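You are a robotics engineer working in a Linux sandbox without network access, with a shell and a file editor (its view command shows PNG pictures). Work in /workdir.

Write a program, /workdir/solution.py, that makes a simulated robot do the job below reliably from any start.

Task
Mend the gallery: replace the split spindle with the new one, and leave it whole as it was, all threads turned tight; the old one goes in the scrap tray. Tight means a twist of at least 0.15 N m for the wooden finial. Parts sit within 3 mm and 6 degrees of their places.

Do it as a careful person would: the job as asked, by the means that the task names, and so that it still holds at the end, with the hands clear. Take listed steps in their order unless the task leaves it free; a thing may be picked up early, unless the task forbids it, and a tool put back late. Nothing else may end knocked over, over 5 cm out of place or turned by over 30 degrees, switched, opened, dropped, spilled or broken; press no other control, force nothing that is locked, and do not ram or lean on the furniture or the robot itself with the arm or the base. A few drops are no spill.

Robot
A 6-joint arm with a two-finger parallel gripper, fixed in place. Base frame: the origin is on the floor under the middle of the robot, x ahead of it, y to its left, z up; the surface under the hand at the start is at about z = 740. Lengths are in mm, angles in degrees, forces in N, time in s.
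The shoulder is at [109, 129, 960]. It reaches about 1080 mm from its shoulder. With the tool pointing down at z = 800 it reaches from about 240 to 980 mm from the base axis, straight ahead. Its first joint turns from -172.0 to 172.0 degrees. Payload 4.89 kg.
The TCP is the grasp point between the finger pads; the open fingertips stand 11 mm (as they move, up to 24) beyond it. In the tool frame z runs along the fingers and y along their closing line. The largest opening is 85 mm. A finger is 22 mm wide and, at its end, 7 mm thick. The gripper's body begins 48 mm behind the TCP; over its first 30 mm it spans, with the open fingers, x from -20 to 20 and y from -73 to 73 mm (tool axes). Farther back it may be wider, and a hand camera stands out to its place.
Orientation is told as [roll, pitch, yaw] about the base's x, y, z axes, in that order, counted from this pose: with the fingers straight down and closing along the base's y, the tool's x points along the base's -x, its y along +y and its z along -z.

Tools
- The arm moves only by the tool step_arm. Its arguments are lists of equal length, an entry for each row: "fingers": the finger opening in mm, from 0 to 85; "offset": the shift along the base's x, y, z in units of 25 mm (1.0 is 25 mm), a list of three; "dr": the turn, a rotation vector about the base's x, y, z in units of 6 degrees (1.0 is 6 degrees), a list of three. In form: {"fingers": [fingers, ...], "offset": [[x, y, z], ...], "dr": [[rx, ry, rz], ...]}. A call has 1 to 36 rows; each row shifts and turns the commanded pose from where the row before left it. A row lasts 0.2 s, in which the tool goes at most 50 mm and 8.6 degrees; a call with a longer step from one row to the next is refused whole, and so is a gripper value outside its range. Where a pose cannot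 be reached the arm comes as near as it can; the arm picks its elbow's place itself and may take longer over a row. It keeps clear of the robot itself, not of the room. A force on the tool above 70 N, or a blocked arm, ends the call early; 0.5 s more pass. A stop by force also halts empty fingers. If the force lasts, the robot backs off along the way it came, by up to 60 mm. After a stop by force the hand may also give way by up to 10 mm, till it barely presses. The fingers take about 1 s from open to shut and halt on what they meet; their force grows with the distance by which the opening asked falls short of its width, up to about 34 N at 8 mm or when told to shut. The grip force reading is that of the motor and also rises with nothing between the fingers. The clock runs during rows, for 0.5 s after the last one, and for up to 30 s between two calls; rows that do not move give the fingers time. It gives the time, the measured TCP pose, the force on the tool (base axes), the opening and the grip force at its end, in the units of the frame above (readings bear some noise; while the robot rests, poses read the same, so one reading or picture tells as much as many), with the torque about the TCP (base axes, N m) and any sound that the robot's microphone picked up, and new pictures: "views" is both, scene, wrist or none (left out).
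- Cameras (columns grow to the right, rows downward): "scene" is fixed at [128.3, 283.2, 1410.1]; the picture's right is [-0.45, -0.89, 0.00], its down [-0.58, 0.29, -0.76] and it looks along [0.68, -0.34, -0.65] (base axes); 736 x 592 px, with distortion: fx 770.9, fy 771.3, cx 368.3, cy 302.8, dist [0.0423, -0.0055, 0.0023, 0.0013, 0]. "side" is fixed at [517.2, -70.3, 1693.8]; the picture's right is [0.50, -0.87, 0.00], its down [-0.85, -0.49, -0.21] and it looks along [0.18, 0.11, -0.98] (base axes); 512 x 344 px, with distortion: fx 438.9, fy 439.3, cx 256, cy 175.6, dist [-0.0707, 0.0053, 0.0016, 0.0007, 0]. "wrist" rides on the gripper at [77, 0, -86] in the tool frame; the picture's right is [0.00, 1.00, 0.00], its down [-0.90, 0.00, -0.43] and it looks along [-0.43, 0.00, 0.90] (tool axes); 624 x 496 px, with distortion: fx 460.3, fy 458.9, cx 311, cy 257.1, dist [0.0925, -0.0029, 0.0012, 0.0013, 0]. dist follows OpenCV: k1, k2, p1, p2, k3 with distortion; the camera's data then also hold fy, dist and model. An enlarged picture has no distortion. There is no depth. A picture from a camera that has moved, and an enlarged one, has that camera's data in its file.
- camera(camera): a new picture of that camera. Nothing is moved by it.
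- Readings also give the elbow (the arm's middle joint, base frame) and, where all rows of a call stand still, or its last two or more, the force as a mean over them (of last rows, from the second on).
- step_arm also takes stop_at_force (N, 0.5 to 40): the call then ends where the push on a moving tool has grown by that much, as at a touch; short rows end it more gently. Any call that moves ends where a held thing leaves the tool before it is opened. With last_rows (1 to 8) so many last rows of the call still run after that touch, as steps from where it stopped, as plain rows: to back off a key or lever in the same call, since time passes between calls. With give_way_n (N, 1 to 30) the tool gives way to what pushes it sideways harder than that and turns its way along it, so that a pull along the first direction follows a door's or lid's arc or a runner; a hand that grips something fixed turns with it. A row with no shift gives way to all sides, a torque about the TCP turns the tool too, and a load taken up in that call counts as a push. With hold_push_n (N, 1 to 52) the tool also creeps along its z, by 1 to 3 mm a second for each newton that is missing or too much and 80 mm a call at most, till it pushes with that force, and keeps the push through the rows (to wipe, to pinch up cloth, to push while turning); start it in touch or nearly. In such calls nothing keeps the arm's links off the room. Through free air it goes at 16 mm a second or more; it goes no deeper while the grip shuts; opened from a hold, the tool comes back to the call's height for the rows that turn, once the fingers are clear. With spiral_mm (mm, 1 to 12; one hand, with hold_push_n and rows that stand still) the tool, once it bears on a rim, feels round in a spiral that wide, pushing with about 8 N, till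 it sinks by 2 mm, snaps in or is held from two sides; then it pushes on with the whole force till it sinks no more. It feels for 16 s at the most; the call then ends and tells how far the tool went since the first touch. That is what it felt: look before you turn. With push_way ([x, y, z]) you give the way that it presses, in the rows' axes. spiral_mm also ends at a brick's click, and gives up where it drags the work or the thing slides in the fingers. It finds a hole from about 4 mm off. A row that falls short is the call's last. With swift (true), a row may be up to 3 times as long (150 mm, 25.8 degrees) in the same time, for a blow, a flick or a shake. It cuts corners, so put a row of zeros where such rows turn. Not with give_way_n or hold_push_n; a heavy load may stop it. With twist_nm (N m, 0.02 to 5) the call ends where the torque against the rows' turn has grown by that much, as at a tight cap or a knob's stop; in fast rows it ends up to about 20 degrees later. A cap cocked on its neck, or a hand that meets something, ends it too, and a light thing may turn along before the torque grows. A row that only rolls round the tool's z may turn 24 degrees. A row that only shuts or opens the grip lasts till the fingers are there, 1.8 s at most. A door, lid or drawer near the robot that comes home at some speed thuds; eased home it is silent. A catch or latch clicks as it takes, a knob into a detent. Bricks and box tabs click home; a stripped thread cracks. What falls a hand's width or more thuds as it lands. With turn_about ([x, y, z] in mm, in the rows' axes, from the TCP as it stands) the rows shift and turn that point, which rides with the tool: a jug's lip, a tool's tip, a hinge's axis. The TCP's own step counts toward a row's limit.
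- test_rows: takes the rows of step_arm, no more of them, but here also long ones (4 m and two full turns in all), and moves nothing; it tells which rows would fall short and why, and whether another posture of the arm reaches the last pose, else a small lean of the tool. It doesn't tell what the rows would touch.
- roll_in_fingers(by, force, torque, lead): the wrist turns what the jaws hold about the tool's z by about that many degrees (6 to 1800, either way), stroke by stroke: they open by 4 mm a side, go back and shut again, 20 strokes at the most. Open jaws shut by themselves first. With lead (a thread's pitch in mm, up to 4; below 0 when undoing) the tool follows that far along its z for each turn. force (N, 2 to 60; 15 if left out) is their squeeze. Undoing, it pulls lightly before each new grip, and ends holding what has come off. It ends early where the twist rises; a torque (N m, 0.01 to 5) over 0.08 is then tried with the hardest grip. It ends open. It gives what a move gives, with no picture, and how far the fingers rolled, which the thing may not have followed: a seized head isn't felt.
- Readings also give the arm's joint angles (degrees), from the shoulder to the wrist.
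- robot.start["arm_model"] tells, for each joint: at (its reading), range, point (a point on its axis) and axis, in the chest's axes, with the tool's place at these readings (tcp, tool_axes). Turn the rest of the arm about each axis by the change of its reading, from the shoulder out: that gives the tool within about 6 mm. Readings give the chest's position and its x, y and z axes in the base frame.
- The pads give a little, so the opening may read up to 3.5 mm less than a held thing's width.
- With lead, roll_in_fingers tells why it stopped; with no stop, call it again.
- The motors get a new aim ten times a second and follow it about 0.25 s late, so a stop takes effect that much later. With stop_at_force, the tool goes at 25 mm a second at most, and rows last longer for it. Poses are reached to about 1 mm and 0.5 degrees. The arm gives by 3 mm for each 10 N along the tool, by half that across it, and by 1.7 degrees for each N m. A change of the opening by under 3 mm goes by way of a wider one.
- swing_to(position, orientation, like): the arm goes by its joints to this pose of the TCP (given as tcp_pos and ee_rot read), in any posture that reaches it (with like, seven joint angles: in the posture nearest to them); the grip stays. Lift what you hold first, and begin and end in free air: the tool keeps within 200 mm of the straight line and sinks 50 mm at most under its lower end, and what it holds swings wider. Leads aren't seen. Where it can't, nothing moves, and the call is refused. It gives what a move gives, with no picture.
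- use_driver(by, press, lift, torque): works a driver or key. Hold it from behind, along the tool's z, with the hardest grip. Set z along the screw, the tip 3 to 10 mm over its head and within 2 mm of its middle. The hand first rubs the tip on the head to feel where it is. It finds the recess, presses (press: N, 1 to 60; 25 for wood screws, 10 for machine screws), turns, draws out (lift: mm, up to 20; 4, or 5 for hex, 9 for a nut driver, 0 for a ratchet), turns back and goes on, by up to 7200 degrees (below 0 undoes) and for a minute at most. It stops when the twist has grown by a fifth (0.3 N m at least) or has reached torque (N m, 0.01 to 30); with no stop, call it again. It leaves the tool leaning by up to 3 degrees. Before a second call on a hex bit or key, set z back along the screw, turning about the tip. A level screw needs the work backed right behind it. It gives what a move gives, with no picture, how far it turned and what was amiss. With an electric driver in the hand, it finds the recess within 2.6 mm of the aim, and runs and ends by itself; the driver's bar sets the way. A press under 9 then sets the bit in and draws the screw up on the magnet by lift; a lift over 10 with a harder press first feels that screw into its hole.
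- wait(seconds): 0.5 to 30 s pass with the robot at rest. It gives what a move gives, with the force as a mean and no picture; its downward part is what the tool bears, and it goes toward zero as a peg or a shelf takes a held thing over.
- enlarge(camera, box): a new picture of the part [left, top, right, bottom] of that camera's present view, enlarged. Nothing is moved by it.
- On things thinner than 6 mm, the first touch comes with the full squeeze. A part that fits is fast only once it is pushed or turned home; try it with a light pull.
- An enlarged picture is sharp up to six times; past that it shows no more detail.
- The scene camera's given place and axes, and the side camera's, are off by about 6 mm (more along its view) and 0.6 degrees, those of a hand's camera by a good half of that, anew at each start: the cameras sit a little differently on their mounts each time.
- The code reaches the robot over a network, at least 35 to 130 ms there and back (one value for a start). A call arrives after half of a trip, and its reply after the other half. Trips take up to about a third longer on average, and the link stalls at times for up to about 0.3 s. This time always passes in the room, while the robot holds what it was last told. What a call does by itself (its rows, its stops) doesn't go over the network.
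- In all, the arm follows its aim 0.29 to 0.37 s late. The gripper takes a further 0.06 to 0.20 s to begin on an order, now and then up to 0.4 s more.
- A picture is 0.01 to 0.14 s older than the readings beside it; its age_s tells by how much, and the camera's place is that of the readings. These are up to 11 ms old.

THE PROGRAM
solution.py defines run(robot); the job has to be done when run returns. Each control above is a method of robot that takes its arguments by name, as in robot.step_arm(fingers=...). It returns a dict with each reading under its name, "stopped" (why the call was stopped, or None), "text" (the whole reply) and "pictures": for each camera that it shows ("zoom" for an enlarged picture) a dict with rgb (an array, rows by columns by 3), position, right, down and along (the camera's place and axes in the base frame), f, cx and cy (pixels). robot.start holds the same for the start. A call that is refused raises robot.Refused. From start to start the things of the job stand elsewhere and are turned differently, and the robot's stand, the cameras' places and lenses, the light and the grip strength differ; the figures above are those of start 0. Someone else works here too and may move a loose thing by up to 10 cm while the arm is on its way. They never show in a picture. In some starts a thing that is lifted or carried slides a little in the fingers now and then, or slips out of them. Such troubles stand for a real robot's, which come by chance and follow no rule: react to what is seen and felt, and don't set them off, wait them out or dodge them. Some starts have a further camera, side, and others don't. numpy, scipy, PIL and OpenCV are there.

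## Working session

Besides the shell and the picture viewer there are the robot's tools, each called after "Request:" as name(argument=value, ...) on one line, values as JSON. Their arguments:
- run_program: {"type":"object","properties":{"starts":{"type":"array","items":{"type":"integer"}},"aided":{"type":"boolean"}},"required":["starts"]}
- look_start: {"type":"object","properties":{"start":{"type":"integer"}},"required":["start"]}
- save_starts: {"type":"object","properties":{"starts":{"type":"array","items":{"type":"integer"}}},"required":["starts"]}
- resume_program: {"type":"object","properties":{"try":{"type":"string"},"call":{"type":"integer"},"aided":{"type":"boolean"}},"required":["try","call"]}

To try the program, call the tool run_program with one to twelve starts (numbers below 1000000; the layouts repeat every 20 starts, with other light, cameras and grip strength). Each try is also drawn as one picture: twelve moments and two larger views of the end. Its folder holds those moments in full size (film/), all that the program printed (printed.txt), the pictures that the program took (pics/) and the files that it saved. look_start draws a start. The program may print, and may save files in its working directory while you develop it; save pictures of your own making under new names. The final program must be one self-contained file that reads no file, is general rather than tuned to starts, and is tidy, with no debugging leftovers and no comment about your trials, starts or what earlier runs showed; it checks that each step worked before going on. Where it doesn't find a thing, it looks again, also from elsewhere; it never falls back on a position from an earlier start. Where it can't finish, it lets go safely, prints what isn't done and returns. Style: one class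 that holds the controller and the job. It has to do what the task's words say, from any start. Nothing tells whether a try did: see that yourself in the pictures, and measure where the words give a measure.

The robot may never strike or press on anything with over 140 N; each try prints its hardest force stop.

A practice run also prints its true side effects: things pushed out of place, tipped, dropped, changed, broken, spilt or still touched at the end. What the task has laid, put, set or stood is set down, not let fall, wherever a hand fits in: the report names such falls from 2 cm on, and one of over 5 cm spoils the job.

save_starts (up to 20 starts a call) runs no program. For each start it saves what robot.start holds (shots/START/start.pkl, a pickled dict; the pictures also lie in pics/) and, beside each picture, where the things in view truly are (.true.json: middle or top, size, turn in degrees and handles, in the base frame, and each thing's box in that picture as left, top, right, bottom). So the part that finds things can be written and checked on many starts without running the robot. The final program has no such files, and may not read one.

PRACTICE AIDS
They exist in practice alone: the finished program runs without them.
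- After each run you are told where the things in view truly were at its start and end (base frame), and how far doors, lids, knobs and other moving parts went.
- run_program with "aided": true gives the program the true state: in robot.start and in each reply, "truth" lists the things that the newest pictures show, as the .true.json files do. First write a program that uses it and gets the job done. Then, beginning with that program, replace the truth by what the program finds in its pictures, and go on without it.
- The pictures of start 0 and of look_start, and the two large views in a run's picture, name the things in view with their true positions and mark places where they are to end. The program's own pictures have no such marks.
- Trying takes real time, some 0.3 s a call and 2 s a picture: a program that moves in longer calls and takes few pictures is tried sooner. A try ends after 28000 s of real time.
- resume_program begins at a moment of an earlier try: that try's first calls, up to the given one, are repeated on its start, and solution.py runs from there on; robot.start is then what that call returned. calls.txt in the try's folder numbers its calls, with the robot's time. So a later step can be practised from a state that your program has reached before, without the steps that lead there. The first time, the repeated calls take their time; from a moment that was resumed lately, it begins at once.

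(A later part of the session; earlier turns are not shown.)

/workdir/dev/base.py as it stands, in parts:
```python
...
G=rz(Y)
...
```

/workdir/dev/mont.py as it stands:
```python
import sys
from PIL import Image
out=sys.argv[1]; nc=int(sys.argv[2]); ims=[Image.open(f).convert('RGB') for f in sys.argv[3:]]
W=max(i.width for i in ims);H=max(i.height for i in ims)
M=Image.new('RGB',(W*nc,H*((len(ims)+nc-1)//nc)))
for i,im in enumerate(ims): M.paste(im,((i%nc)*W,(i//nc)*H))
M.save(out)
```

```bash
cd /workdir; ls runs/002_start0 runs/003_start0 runs/008_start0 runs/009_start0; python dev/mont.py m.png 2 shots/0/pics/000_scene.png shots/0/pics/000_wrist.png shots/3/pics/000_scene.png shots/3/pics/000_wrist.png; python -c "
import pickle
s=pickle.load(open('shots/3/start.pkl','rb'))
for k,v in s.items():
    if k=='pictures':
        for c,p in v.items(): print(c,{a:(b if a!='rgb' else b.shape) for a,b in p.items()})
    else: print(k,v)
"; python -c "import cv2,scipy,numpy;print(cv2.__version__,scipy.__version__,numpy.__version__)"
```

```text
runs/002_start0:
a0.pkl
a0.png
a0z.pkl
a0z.png
a1.pkl
a1.png
a1c.pkl
a1c.png
a1l.pkl
a1l.png
a1r.pkl
a1r.png
a2.pkl
a2.png
calls.txt
film.png
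printed.txt
solution.py

runs/003_start0:
calls.txt
f0.pkl
f0.png
f1.pkl
f1.png
f2.pkl
f2.png
f3.pkl
f3.png
film.png
g0.pkl
g0.png
g1.pkl
g1.png
g2.pkl
g2.png
gs0.pkl
gs0.png
gs1.pkl
gs1.png
gs2.pkl
gs2.png
printed.txt
solution.py

runs/008_start0:
calls.txt
film.png
h0.pkl
h0.png
h0z.pkl
h0z.png
n0.pkl
n0.png
n1.pkl
n1.png
n2.pkl
n2.png
n3.pkl
n3.png
printed.txt
s0.pkl
s0.png
s1.pkl
s1.png
s1s.pkl
s1s.png
s2.pkl
s2.png
s3.pkl
s3.png
s4.pkl
s4.png
s5.pkl
s5.png
s5s.pkl
s5s.png
s6.pkl
s6.png
s7.pkl
s7.png
s7s.pkl
s7s.png
s8.pkl
s8.png
s9.pkl
s9.png
solution.py

runs/009_start0:
calls.txt
film.png
n2.pkl
n2.png
n3.pkl
n3.png
n4.pkl
n4.png
n5.pkl
n5.png
n6.pkl
n6.png
n7.pkl
n7.png
printed.txt
r0.pkl
r0.png
r1.pkl
r1.png
r2.pkl
r2.png
r3.pkl
r3.png
r4.pkl
r4.png
r5.pkl
r5.png
solution.py
stopped None
text time: 0.0
tcp_pos: [510.0, -387.3, 1062.6]
ee_rot: [0.0, 0.0, 0.0]
force: [-0.1, -0.2, 0.0]
ft_torque: [0.02, 0.04, -0.01]
opening: 85.2
grasp_force: 0.0
joint angles: [-53.8, 12.6, 0.0, 87.7, 100.3, 90.0, -53.8]
elbow: [119.4, -72.5, 1374.0]
chest position: [0.0, 0.0, 960.1]
chest axes: [[1.0, 0.0, 0.0], [0.0, 1.0, 0.0], [0.0, 0.0, 1.0]]
time 0.0
tcp_pos [510.0, -387.3, 1062.6]
ee_rot [0.0, 0.0, 0.0]
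force [-0.1, -0.2, 0.0]
ft_torque [0.02, 0.04, -0.01]
opening 85.2
grasp_force 0.0
joint angles [-53.8, 12.6, 0.0, 87.7, 100.3, 90.0, -53.8]
elbow [119.4, -72.5, 1374.0]
chest position [0.0, 0.0, 960.1]
chest axes [[1.0, 0.0, 0.0], [0.0, 1.0, 0.0], [0.0, 0.0, 1.0]]
scene {'position': array([ 696. , -711.9, 1501.5]), 'right': array([0.9994, 0.0343, 0.    ]), 'down': array([ 0.0217, -0.6332, -0.7737]), 'along': array([-0.0265,  0.7732, -0.6336]), 'f': 802.6, 'cx': 368.3, 'cy': 302.8, 'fy': 803.1, 'dist': array([ 0.0423, -0.0055,  0.0023,  0.0013,  0.    ]), 'model': 'radial', 'age_s': 0.083, 'rgb': (592, 736, 3)}
wrist {'position': array([ 433.7, -387.1, 1148.5]), 'right': array([5.e-04, 1.e+00, 9.e-04]), 'down': array([ 9.024e-01, -8.000e-04,  4.309e-01]), 'along': array([ 4.309e-01,  5.000e-04, -9.024e-01]), 'f': 460.3, 'cx': 311.0, 'cy': 257.1, 'fy': 458.9, 'dist': array([ 0.0925, -0.0029,  0.0012,  0.0013,  0.    ]), 'model': 'radial', 'age_s': 0.074, 'rgb': (496, 624, 3)}
side {'position': array([ 388.5, -130.9, 1736.7]), 'right': array([ 0.1642, -0.9864,  0.    ]), 'down': array([-0.9208, -0.1533, -0.3586]), 'along': array([ 0.3538,  0.0589, -0.9335]), 'f': 438.9, 'cx': 256.0, 'cy': 175.6, 'fy': 439.3, 'dist': array([-0.0707,  0.0053,  0.0016,  0.0007,  0.    ]), 'model': 'radial', 'age_s': 0.072, 'rgb': (344, 512, 3)}
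arm_model {'at': [-53.76, 12.58, 0.0, 87.73, 100.31, 90.0, -53.76], 'range': [[-170.0, 170.0], [-95.0, 112.0], [0.0, 0.0], [2.0, 164.0], [-66.0, 273.0], [-170.0, 170.0], [-175.0, 175.0]], 'point': [[60.0, 0.0, 0.0], [171.3, 81.6, 0.0], [171.3, 81.6, 0.0], [120.4, -70.5, 414.8], [348.4, -381.6, 344.6], [450.8, -306.5, 344.6], [509.9, -387.2, 244.6]], 'axis': [[0.0, 0.0, 1.0], [0.8066, 0.5912, 0.0], [0.0, 0.0, 0.0], [0.8066, 0.5912, 0.0], [-0.8066, -0.5912, 0.0], [-0.5912, 0.8066, 0.0], [0.0, 0.0, -1.0]], 'slides': [False, False, False, False, False, False, False], 'tcp': [509.9, -387.2, 102.6], 'tool_axes': [[-1.0, 0.0, 0.0], [0.0, 1.0, 0.0], [0.0, 0.0, -1.0]]}
4.12.0 1.16.1 2.3.5
```

View /workdir/m.png

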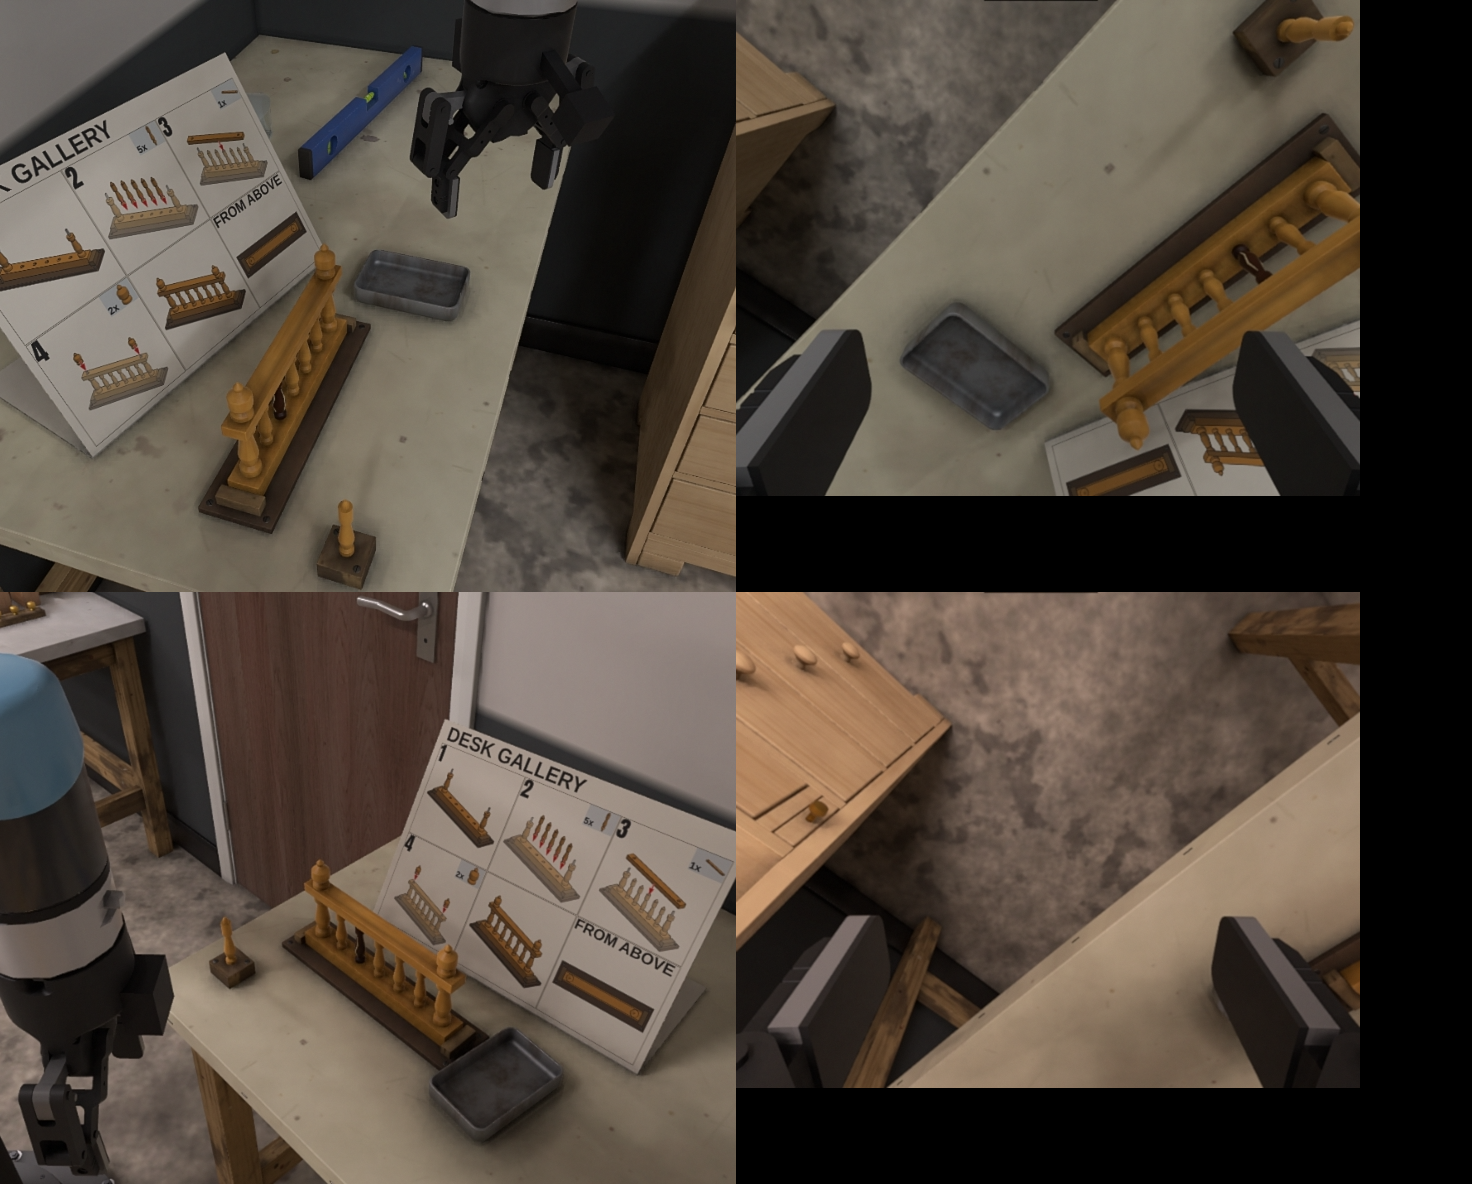

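```bash
cd /workdir; python dev/mont.py m.png 3 runs/002_start0/{a0,a1,a1l,a1r,a1c,a2}.png; python - <<'E'
import json,pickle,numpy as np,glob
from scipy.spatial.transform import Rotation as Rot
def rz(a): return Rot.from_euler('z',a,degrees=True).as_matrix()
for s in range(20):
    T={}
    al=[]
    for f in glob.glob(f'shots/{s}/pics/*.true.json')+glob.glob(f'shots/{s+20}/pics/*.true.json'):
        al+=json.load(open(f))['things']
    rail=[t for t in al if t['name']=='gallery hand rail'][0]
    c=np.array(rail['centre']);c[2]=0;G=rz(rail['yaw'])
    st=pickle.load(open(f'shots/{s}/start.pkl','rb'))
    out=[]
    seen=set()
    for t in al:
        if 'centre' in t and t['name'] not in('gallery hand rail','wooden finial'):
            l=G.T@(np.array(t['centre'])-c)
            if t['name']=='spindle' and abs(l[1])<10: continue
            if t['name'] in seen: continue
            seen.add(t['name'])
            out.append((t['name'][:7],l[:2].round().astype(int).tolist(),round(t['yaw']-rail['yaw'])))
    print(s,c[:2],rail['yaw'],'r',round(np.hypot(*c[:2])),'tcp',(G.T@(np.array(st['tcp_pos'])-c)).round(),list(st['pictures']),out)
for n in 'a0 a1 a1l a1r a1c a2'.split():
    p,t,e,_=pickle.load(open(f'runs/002_start0/{n}.pkl','rb')); print(n,(rz(-45).T@(np.array(t)-[689.43,95.46,0])).round(),e)
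E
```

```text
0 [689.  95.] -45.0 r 696 tcp [   9. -193. 1072.] ['scene', 'wrist', 'side'] [('spindle', [-161, -120], 0), ('split s', [-36, 1], 0), ('scrap t', [240, -69], 0)]
1 [270. 655.] 0.0 r 708 tcp [ 109. -360. 1073.] ['scene', 'wrist', 'side'] [('spindle', [-160, -120], 0), ('split s', [-36, 0], 0), ('scrap t', [150, -86], -86)]
2 [370. 605.] 0.0 r 709 tcp [  92. -312. 1112.] ['scene', 'wrist', 'side'] [('spindle', [-160, -120], 0), ('split s', [-36, 0], 0), ('scrap t', [-79, -134], 5)]
3 [689.  25.] -45.0 r 689 tcp [ 165. -418. 1063.] ['scene', 'wrist', 'side'] [('spindle', [-160, -120], 0), ('split s', [-35, 0], 0)]
4 [420. 505.] 0.0 r 657 tcp [  18. -329. 1064.] ['scene', 'wrist', 'side'] [('spindle', [-160, -120], 0), ('split s', [-36, 0], 0)]
5 [370. 705.] 0.0 r 796 tcp [  80. -299. 1036.] ['scene', 'wrist', 'side'] [('spindle', [-160, -120], 0), ('split s', [-36, 0], 0), ('scrap t', [240, -70], 0)]
6 [470. 705.] 0.0 r 847 tcp [-229. -199. 1140.] ['scene', 'wrist', 'side'] [('spindle', [-160, -120], 0), ('split s', [-36, 0], 0)]
7 [ 655. -320.] -90.0 r 729 tcp [ 180. -412. 1078.] ['scene', 'wrist', 'side'] [('spindle', [-160, -120], 0), ('split s', [-36, 0], 0)]
8 [760. 166.] -45.0 r 778 tcp [-307. -138. 1129.] ['scene', 'wrist', 'side'] [('spindle', [-160, -120], 0), ('split s', [-36, 1], 0)]
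9 [420. 605.] 0.0 r 736 tcp [-127.  -84. 1099.] ['scene', 'wrist', 'side'] [('spindle', [-160, -120], 0), ('split s', [-36, 0], 0), ('scrap t', [2, -118], 100)]
10 [ 655. -320.] -90.0 r 729 tcp [-355.  -95. 1091.] ['scene', 'wrist', 'side'] [('spindle', [-160, -120], 0), ('split s', [-36, 0], 0)]
11 [320. 555.] 0.0 r 641 tcp [-183.  -12. 1119.] ['scene', 'wrist', 'side'] [('spindle', [-160, -120], 0), ('split s', [-36, 0], 0)]
12 [ 505. -420.] -90.0 r 657 tcp [-237.   26. 1095.] ['scene', 'wrist', 'side'] [('spindle', [-160, -120], 0), ('split s', [-36, 0], 0), ('scrap t', [57, -112], 76)]
13 [370. 655.] 0.0 r 752 tcp [-119. -154. 1134.] ['scene', 'wrist', 'side'] [('spindle', [-160, -120], 0), ('split s', [-36, 0], 0)]
14 [760. 166.] -45.0 r 778 tcp [-468.  -95. 1101.] ['scene', 'wrist', 'side'] [('spindle', [-160, -120], 0), ('split s', [-36, 1], 0)]
15 [ 307. -689.] -135.0 r 754 tcp [-338. -272. 1073.] ['scene', 'wrist', 'side'] [('spindle', [-160, -119], 0), ('split s', [-36, 1], 0)]
16 [ 605. -270.] -90.0 r 663 tcp [ 124. -343. 1047.] ['scene', 'wrist', 'side'] [('spindle', [-160, -120], 0), ('split s', [-36, 0], 0), ('scrap t', [139, -96], 93)]
17 [320. 605.] 0.0 r 684 tcp [-290.   -6. 1075.] ['scene', 'wrist', 'side'] [('spindle', [-160, -120], 0), ('split s', [-36, 0], 0), ('scrap t', [-32, -157], -83)]
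18 [370. 655.] 0.0 r 752 tcp [  88. -442. 1119.] ['scene', 'wrist', 'side'] [('spindle', [-160, -120], 0), ('split s', [-36, 0], 0)]
19 [470. 605.] 0.0 r 766 tcp [ -62. -337. 1073.] ['scene', 'wrist', 'side'] [('spindle', [-160, -120], 0), ('split s', [-36, 0], 0)]
a0 [  -0.  -62. 1000.] [0.0, -0.1, 45.1]
a1 [  -1. -160.  921.] [0.1, -44.8, 44.7]
a1l [  -1. -160.  921.] [0.1, -44.8, 44.7]
a1r [  -1. -160.  921.] [0.1, -44.8, 44.7]
a1c [  -1. -160.  921.] [0.1, -44.8, 44.7]
a2 [-162. -221.  901.] [-0.2, -45.0, 45.2]
```

View /workdir/m.png

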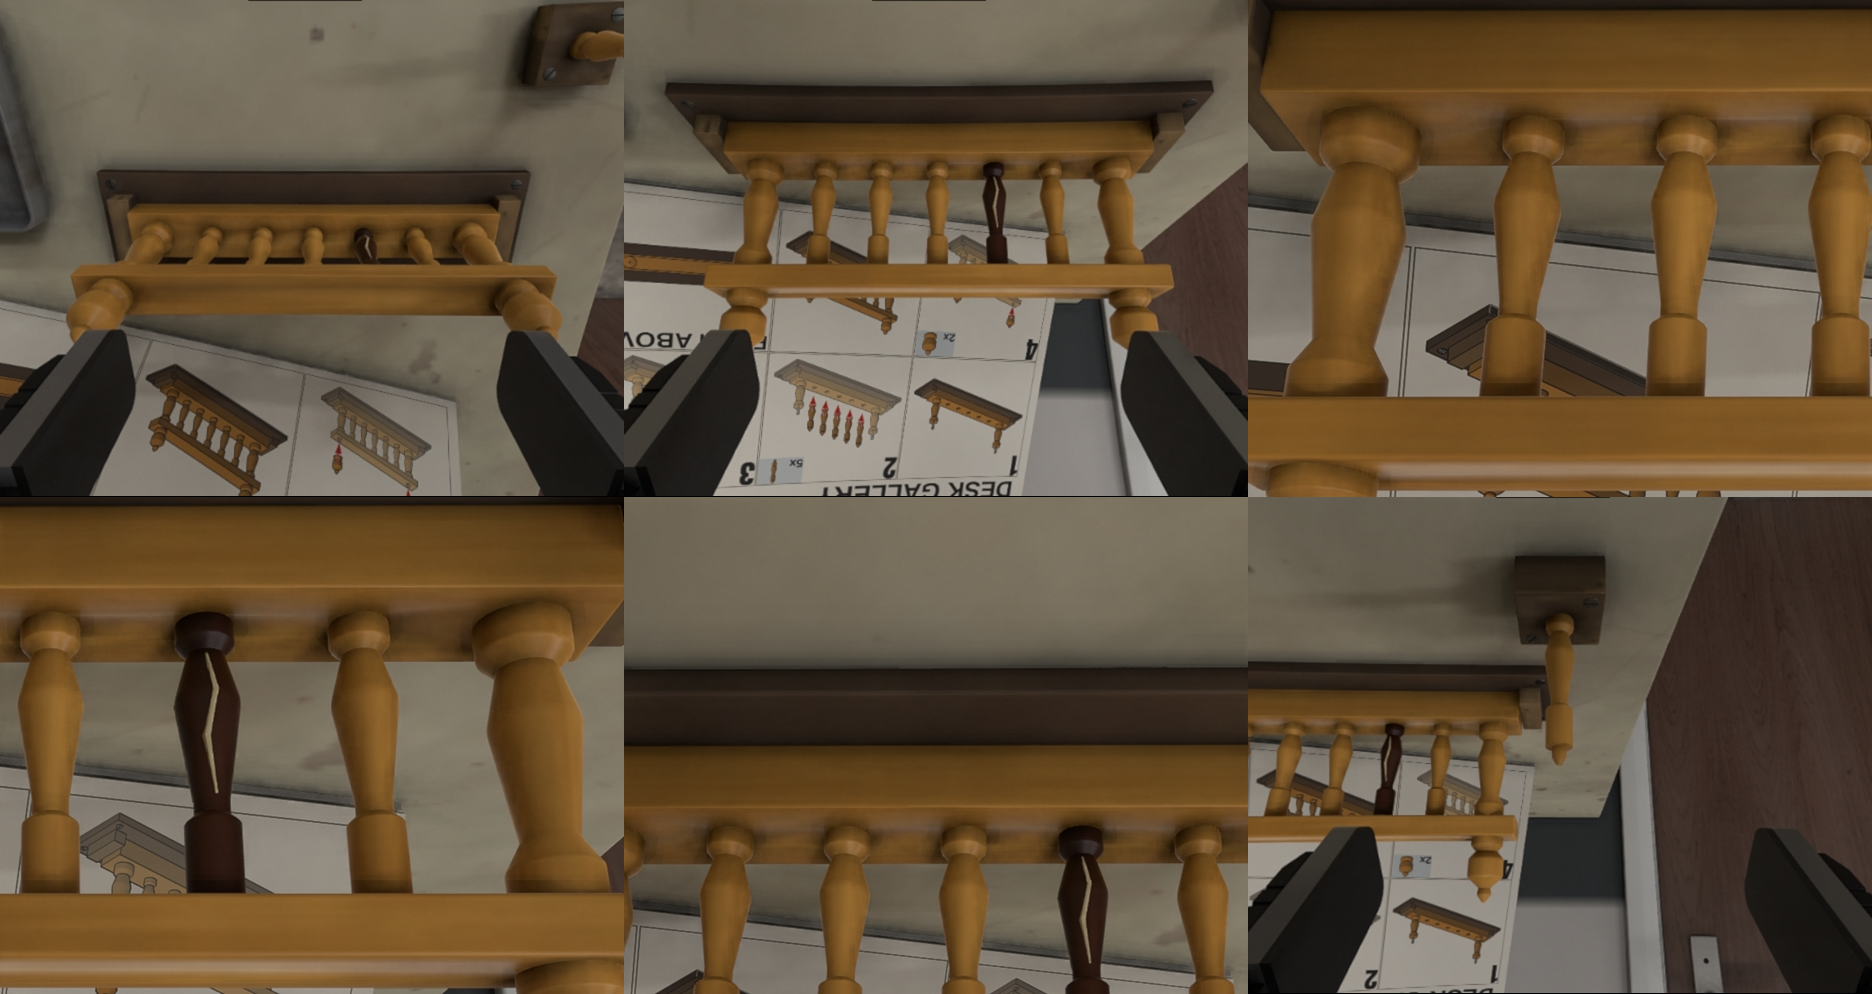

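```bash
cd /workdir; python - <<'E'
import json,pickle,numpy as np,glob
from scipy.spatial.transform import Rotation as Rot
def rz(a): return Rot.from_euler('z',a,degrees=True).as_matrix()
for s in range(40):
    al=[]
    for f in glob.glob(f'shots/{s}/pics/*.true.json'):
        al+=json.load(open(f))['things']
    rail=[t for t in al if t['name']=='gallery hand rail'][0]
    c=np.array(rail['centre']);c[2]=0;G=rz(rail['yaw'])
    out=set()
    for t in al:
        if 'tray' in t['name']:
            k='centre' if 'centre' in t else 'top'
            l=G.T@(np.array(t[k])-c)
            out.add((k,tuple(l.round().astype(int).tolist()),round(t['yaw']-rail['yaw']),tuple(t['size'])))
    print(s,out,set(t['name'] for t in al)-{'spindle','split spindle','wooden finial','gallery hand rail','scrap tray'})
E
python - <<'E'
import cv2,numpy as np
ims=[cv2.resize(cv2.imread(f'/workdir/shots/{s}/pics/000_scene.png'),(460,370),interpolation=cv2.INTER_AREA) for s in range(20)]
for i,m in enumerate(ims): cv2.putText(m,str(i),(5,25),0,.9,(0,255,255),2)
cv2.imwrite('/workdir/m.png',np.vstack([np.hstack(ims[i:i+4]) for i in range(0,20,4)]))
E
```

```text
0 {('centre', (240, -69, 753), 0, (90.0, 140.0, 26.0)), ('top', (240, -69, 744), 0, (80.0, 130.0))} set()
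1 {('centre', (150, -86, 753), -86, (90.0, 140.0, 26.0)), ('top', (150, -86, 744), -86, (80.0, 130.0))} set()
2 {('top', (-79, -134, 744), 5, (80.0, 130.0)), ('centre', (-79, -134, 753), 5, (90.0, 140.0, 26.0))} set()
3 {('top', (206, -11, 744), 174, (80.0, 130.0))} set()
4 {('top', (240, -70, 744), 0, (80.0, 130.0))} set()
5 {('centre', (240, -70, 753), 0, (90.0, 140.0, 26.0)), ('top', (240, -70, 744), 0, (80.0, 130.0))} set()
6 {('top', (240, -70, 744), 0, (80.0, 130.0))} set()
7 {('top', (240, -70, 744), 0, (80.0, 130.0))} set()
8 {('top', (240, -70, 744), 0, (80.0, 130.0))} set()
9 {('centre', (2, -118, 753), 100, (90.0, 140.0, 26.0)), ('top', (2, -118, 744), 100, (80.0, 130.0))} set()
10 {('top', (240, -70, 744), 0, (80.0, 130.0))} set()
11 {('top', (240, -70, 744), 0, (80.0, 130.0))} set()
12 {('top', (57, -112, 744), 76, (80.0, 130.0))} set()
13 {('top', (240, -70, 744), 0, (80.0, 130.0))} set()
14 {('top', (240, -70, 744), 0, (80.0, 130.0))} set()
15 {('top', (240, -69, 744), 0, (80.0, 130.0))} set()
16 {('top', (139, -96, 744), 93, (80.0, 130.0)), ('centre', (139, -96, 753), 93, (90.0, 140.0, 26.0))} set()
17 {('top', (-32, -157, 744), -83, (80.0, 130.0)), ('centre', (-32, -157, 753), -83, (90.0, 140.0, 26.0))} set()
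18 {('top', (240, -70, 744), 0, (80.0, 130.0))} set()
19 {('top', (240, -70, 744), 0, (80.0, 130.0))} set()
20 {('top', (240, -69, 744), 0, (80.0, 130.0))} set()
21 {('top', (150, -86, 744), -86, (80.0, 130.0))} set()
22 {('top', (-79, -134, 744), 5, (80.0, 130.0)), ('centre', (-79, -134, 753), 5, (90.0, 140.0, 26.0))} set()
23 {('top', (206, -11, 744), 174, (80.0, 130.0))} set()
24 {('top', (240, -70, 744), 0, (80.0, 130.0))} set()
25 {('top', (240, -70, 744), 0, (80.0, 130.0))} set()
26 {('top', (240, -70, 744), 0, (80.0, 130.0))} set()
27 {('top', (240, -70, 744), 0, (80.0, 130.0))} set()
28 {('top', (240, -70, 744), 0, (80.0, 130.0))} set()
29 {('top', (2, -118, 744), 100, (80.0, 130.0))} set()
30 {('top', (240, -70, 744), 0, (80.0, 130.0))} set()
31 {('top', (240, -70, 744), 0, (80.0, 130.0))} set()
32 {('centre', (57, -112, 753), 76, (90.0, 140.0, 26.0)), ('top', (57, -112, 744), 76, (80.0, 130.0))} set()
33 {('top', (240, -70, 744), 0, (80.0, 130.0))} set()
34 {('top', (240, -70, 744), 0, (80.0, 130.0))} set()
35 {('top', (240, -69, 744), 0, (80.0, 130.0))} set()
36 {('top', (139, -96, 744), 93, (80.0, 130.0)), ('centre', (139, -96, 753), 93, (90.0, 140.0, 26.0))} set()
37 {('top', (-32, -157, 744), -83, (80.0, 130.0)), ('centre', (-32, -157, 753), -83, (90.0, 140.0, 26.0))} set()
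38 {('top', (240, -70, 744), 0, (80.0, 130.0))} set()
39 {('top', (240, -70, 744), 0, (80.0, 130.0))} set()
```

View /workdir/m.png

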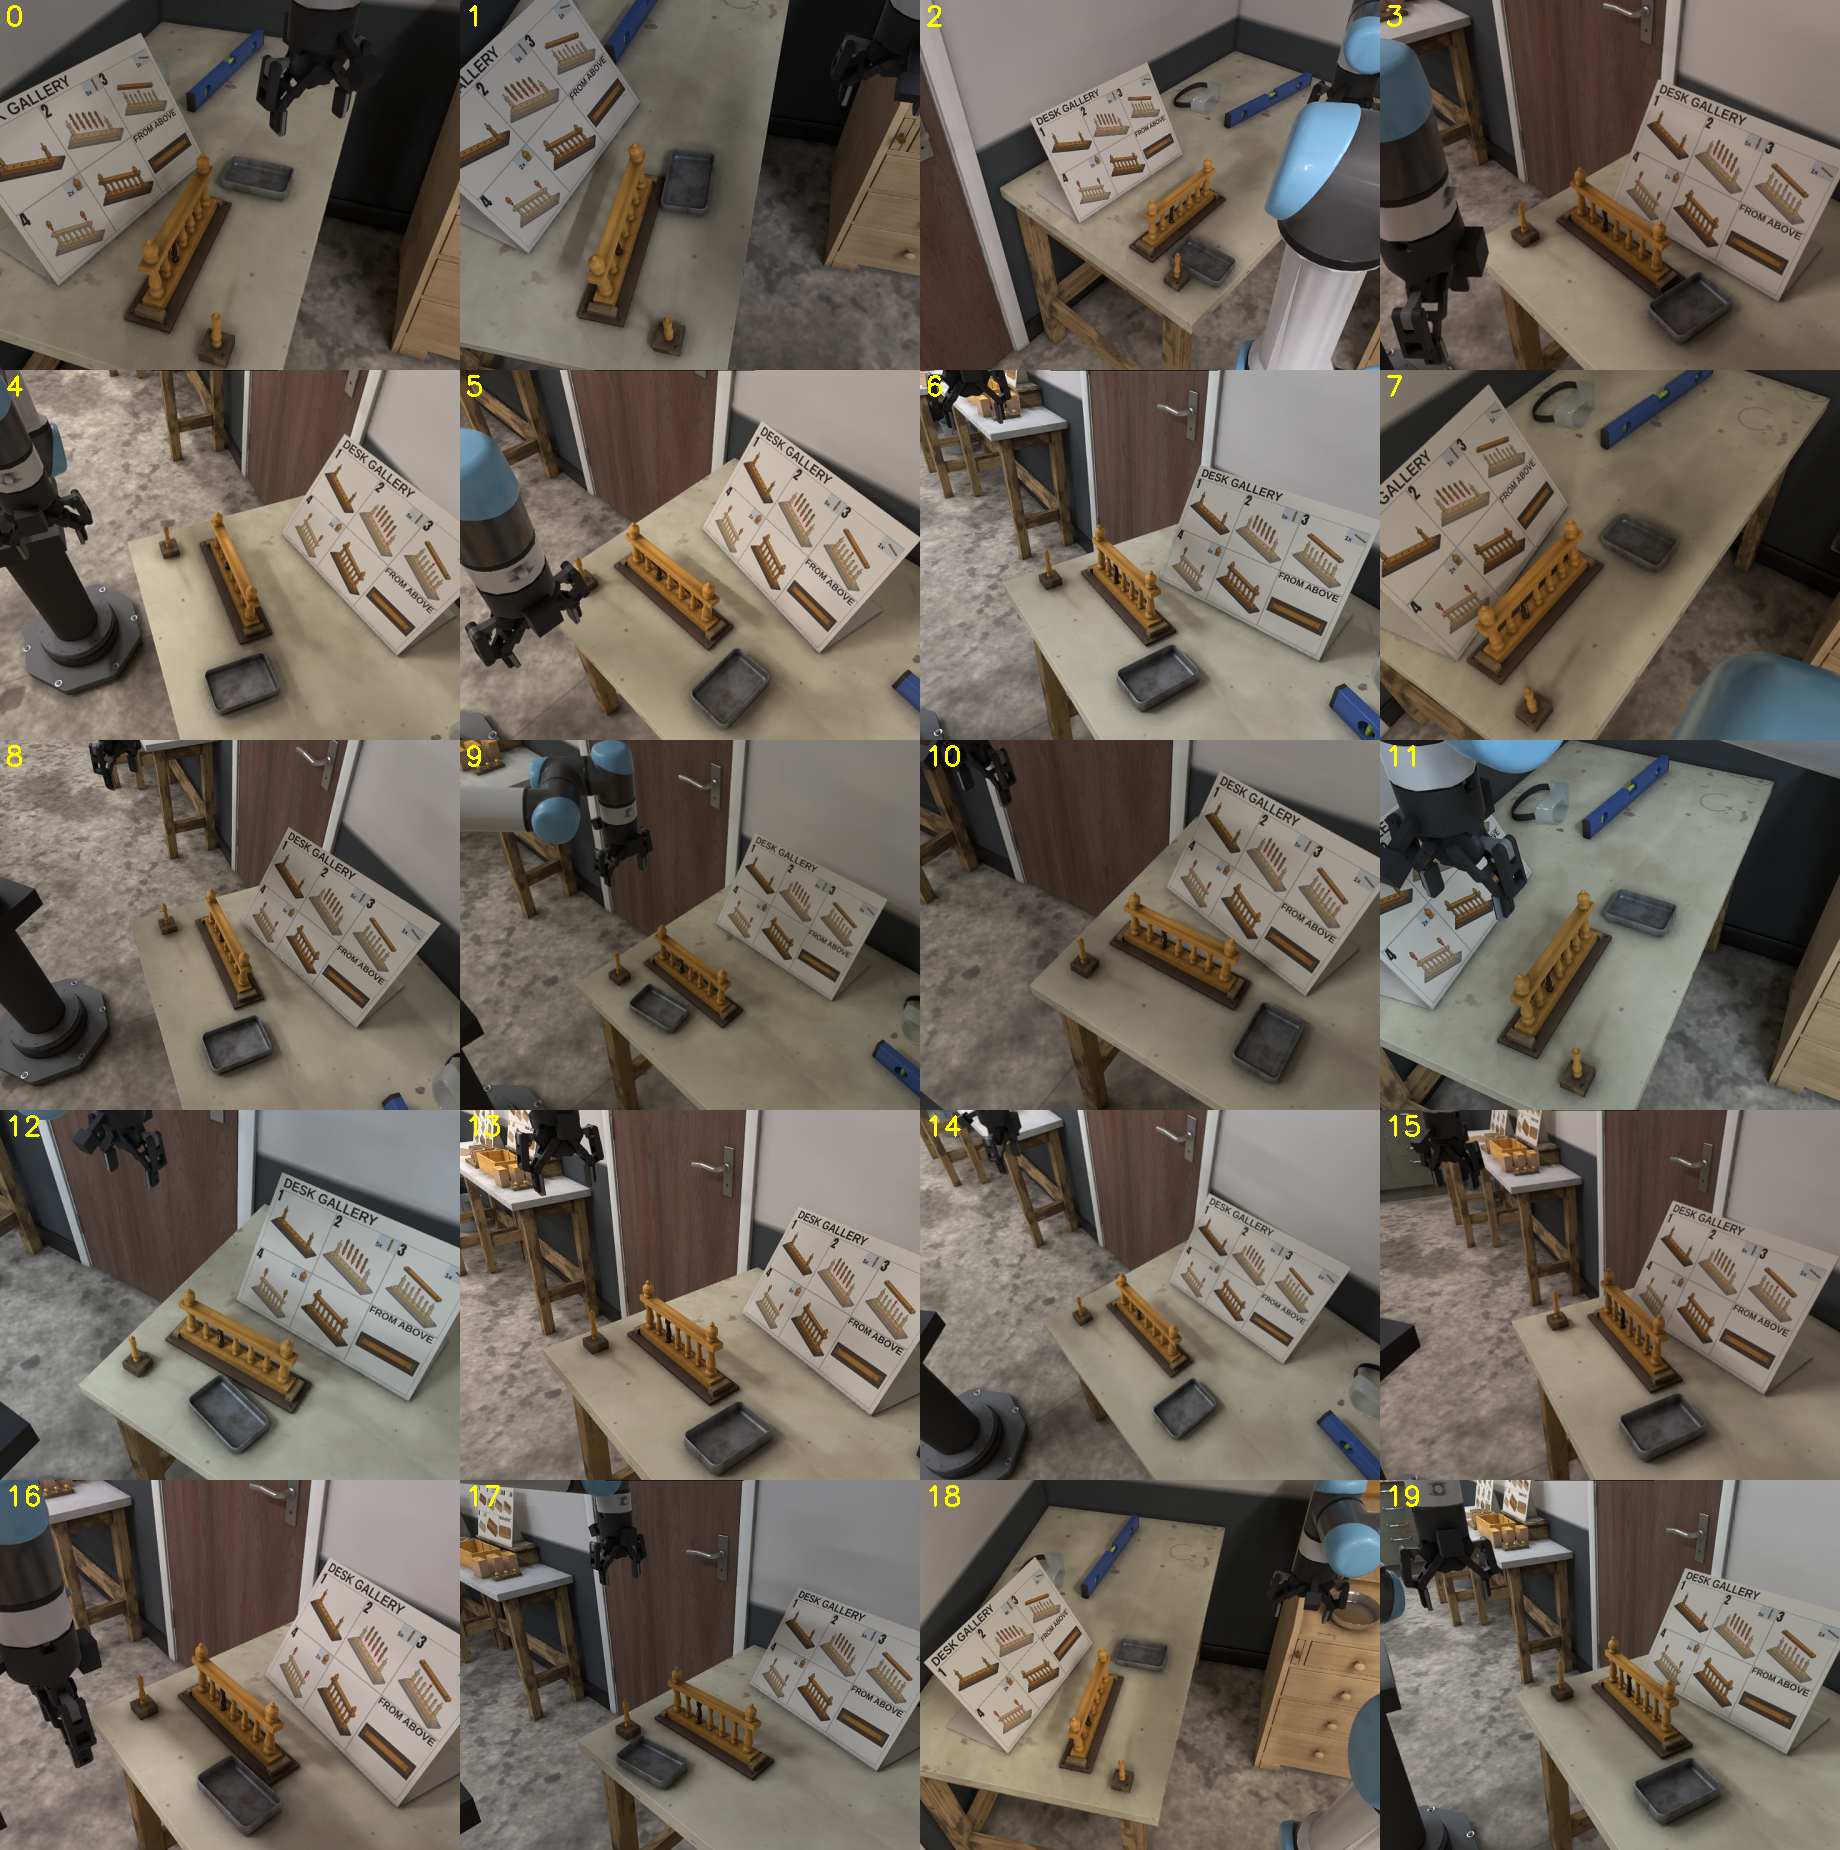

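```bash
cd /workdir; ls runs/004_start0 runs/006_start0 runs/010_start0 | grep pkl | tr '\n' ' '; python dev/mont.py m.png 3 runs/004_start0/h0.png runs/006_start0/{r0,r1,r2}.png runs/008_start0/{h0,s4,n1,n2,s7}.png
```

```text
g0.pkl h0.pkl held-110.pkl held110.pkl put-110.pkl put110.pkl r0.pkl r1.pkl r1s.pkl r2.pkl t0.pkl t1.pkl f0.pkl f1.pkl f2.pkl f3.pkl f4.pkl f5.pkl f6.pkl f7.pkl f8.pkl r6.pkl r7.pkl 
```

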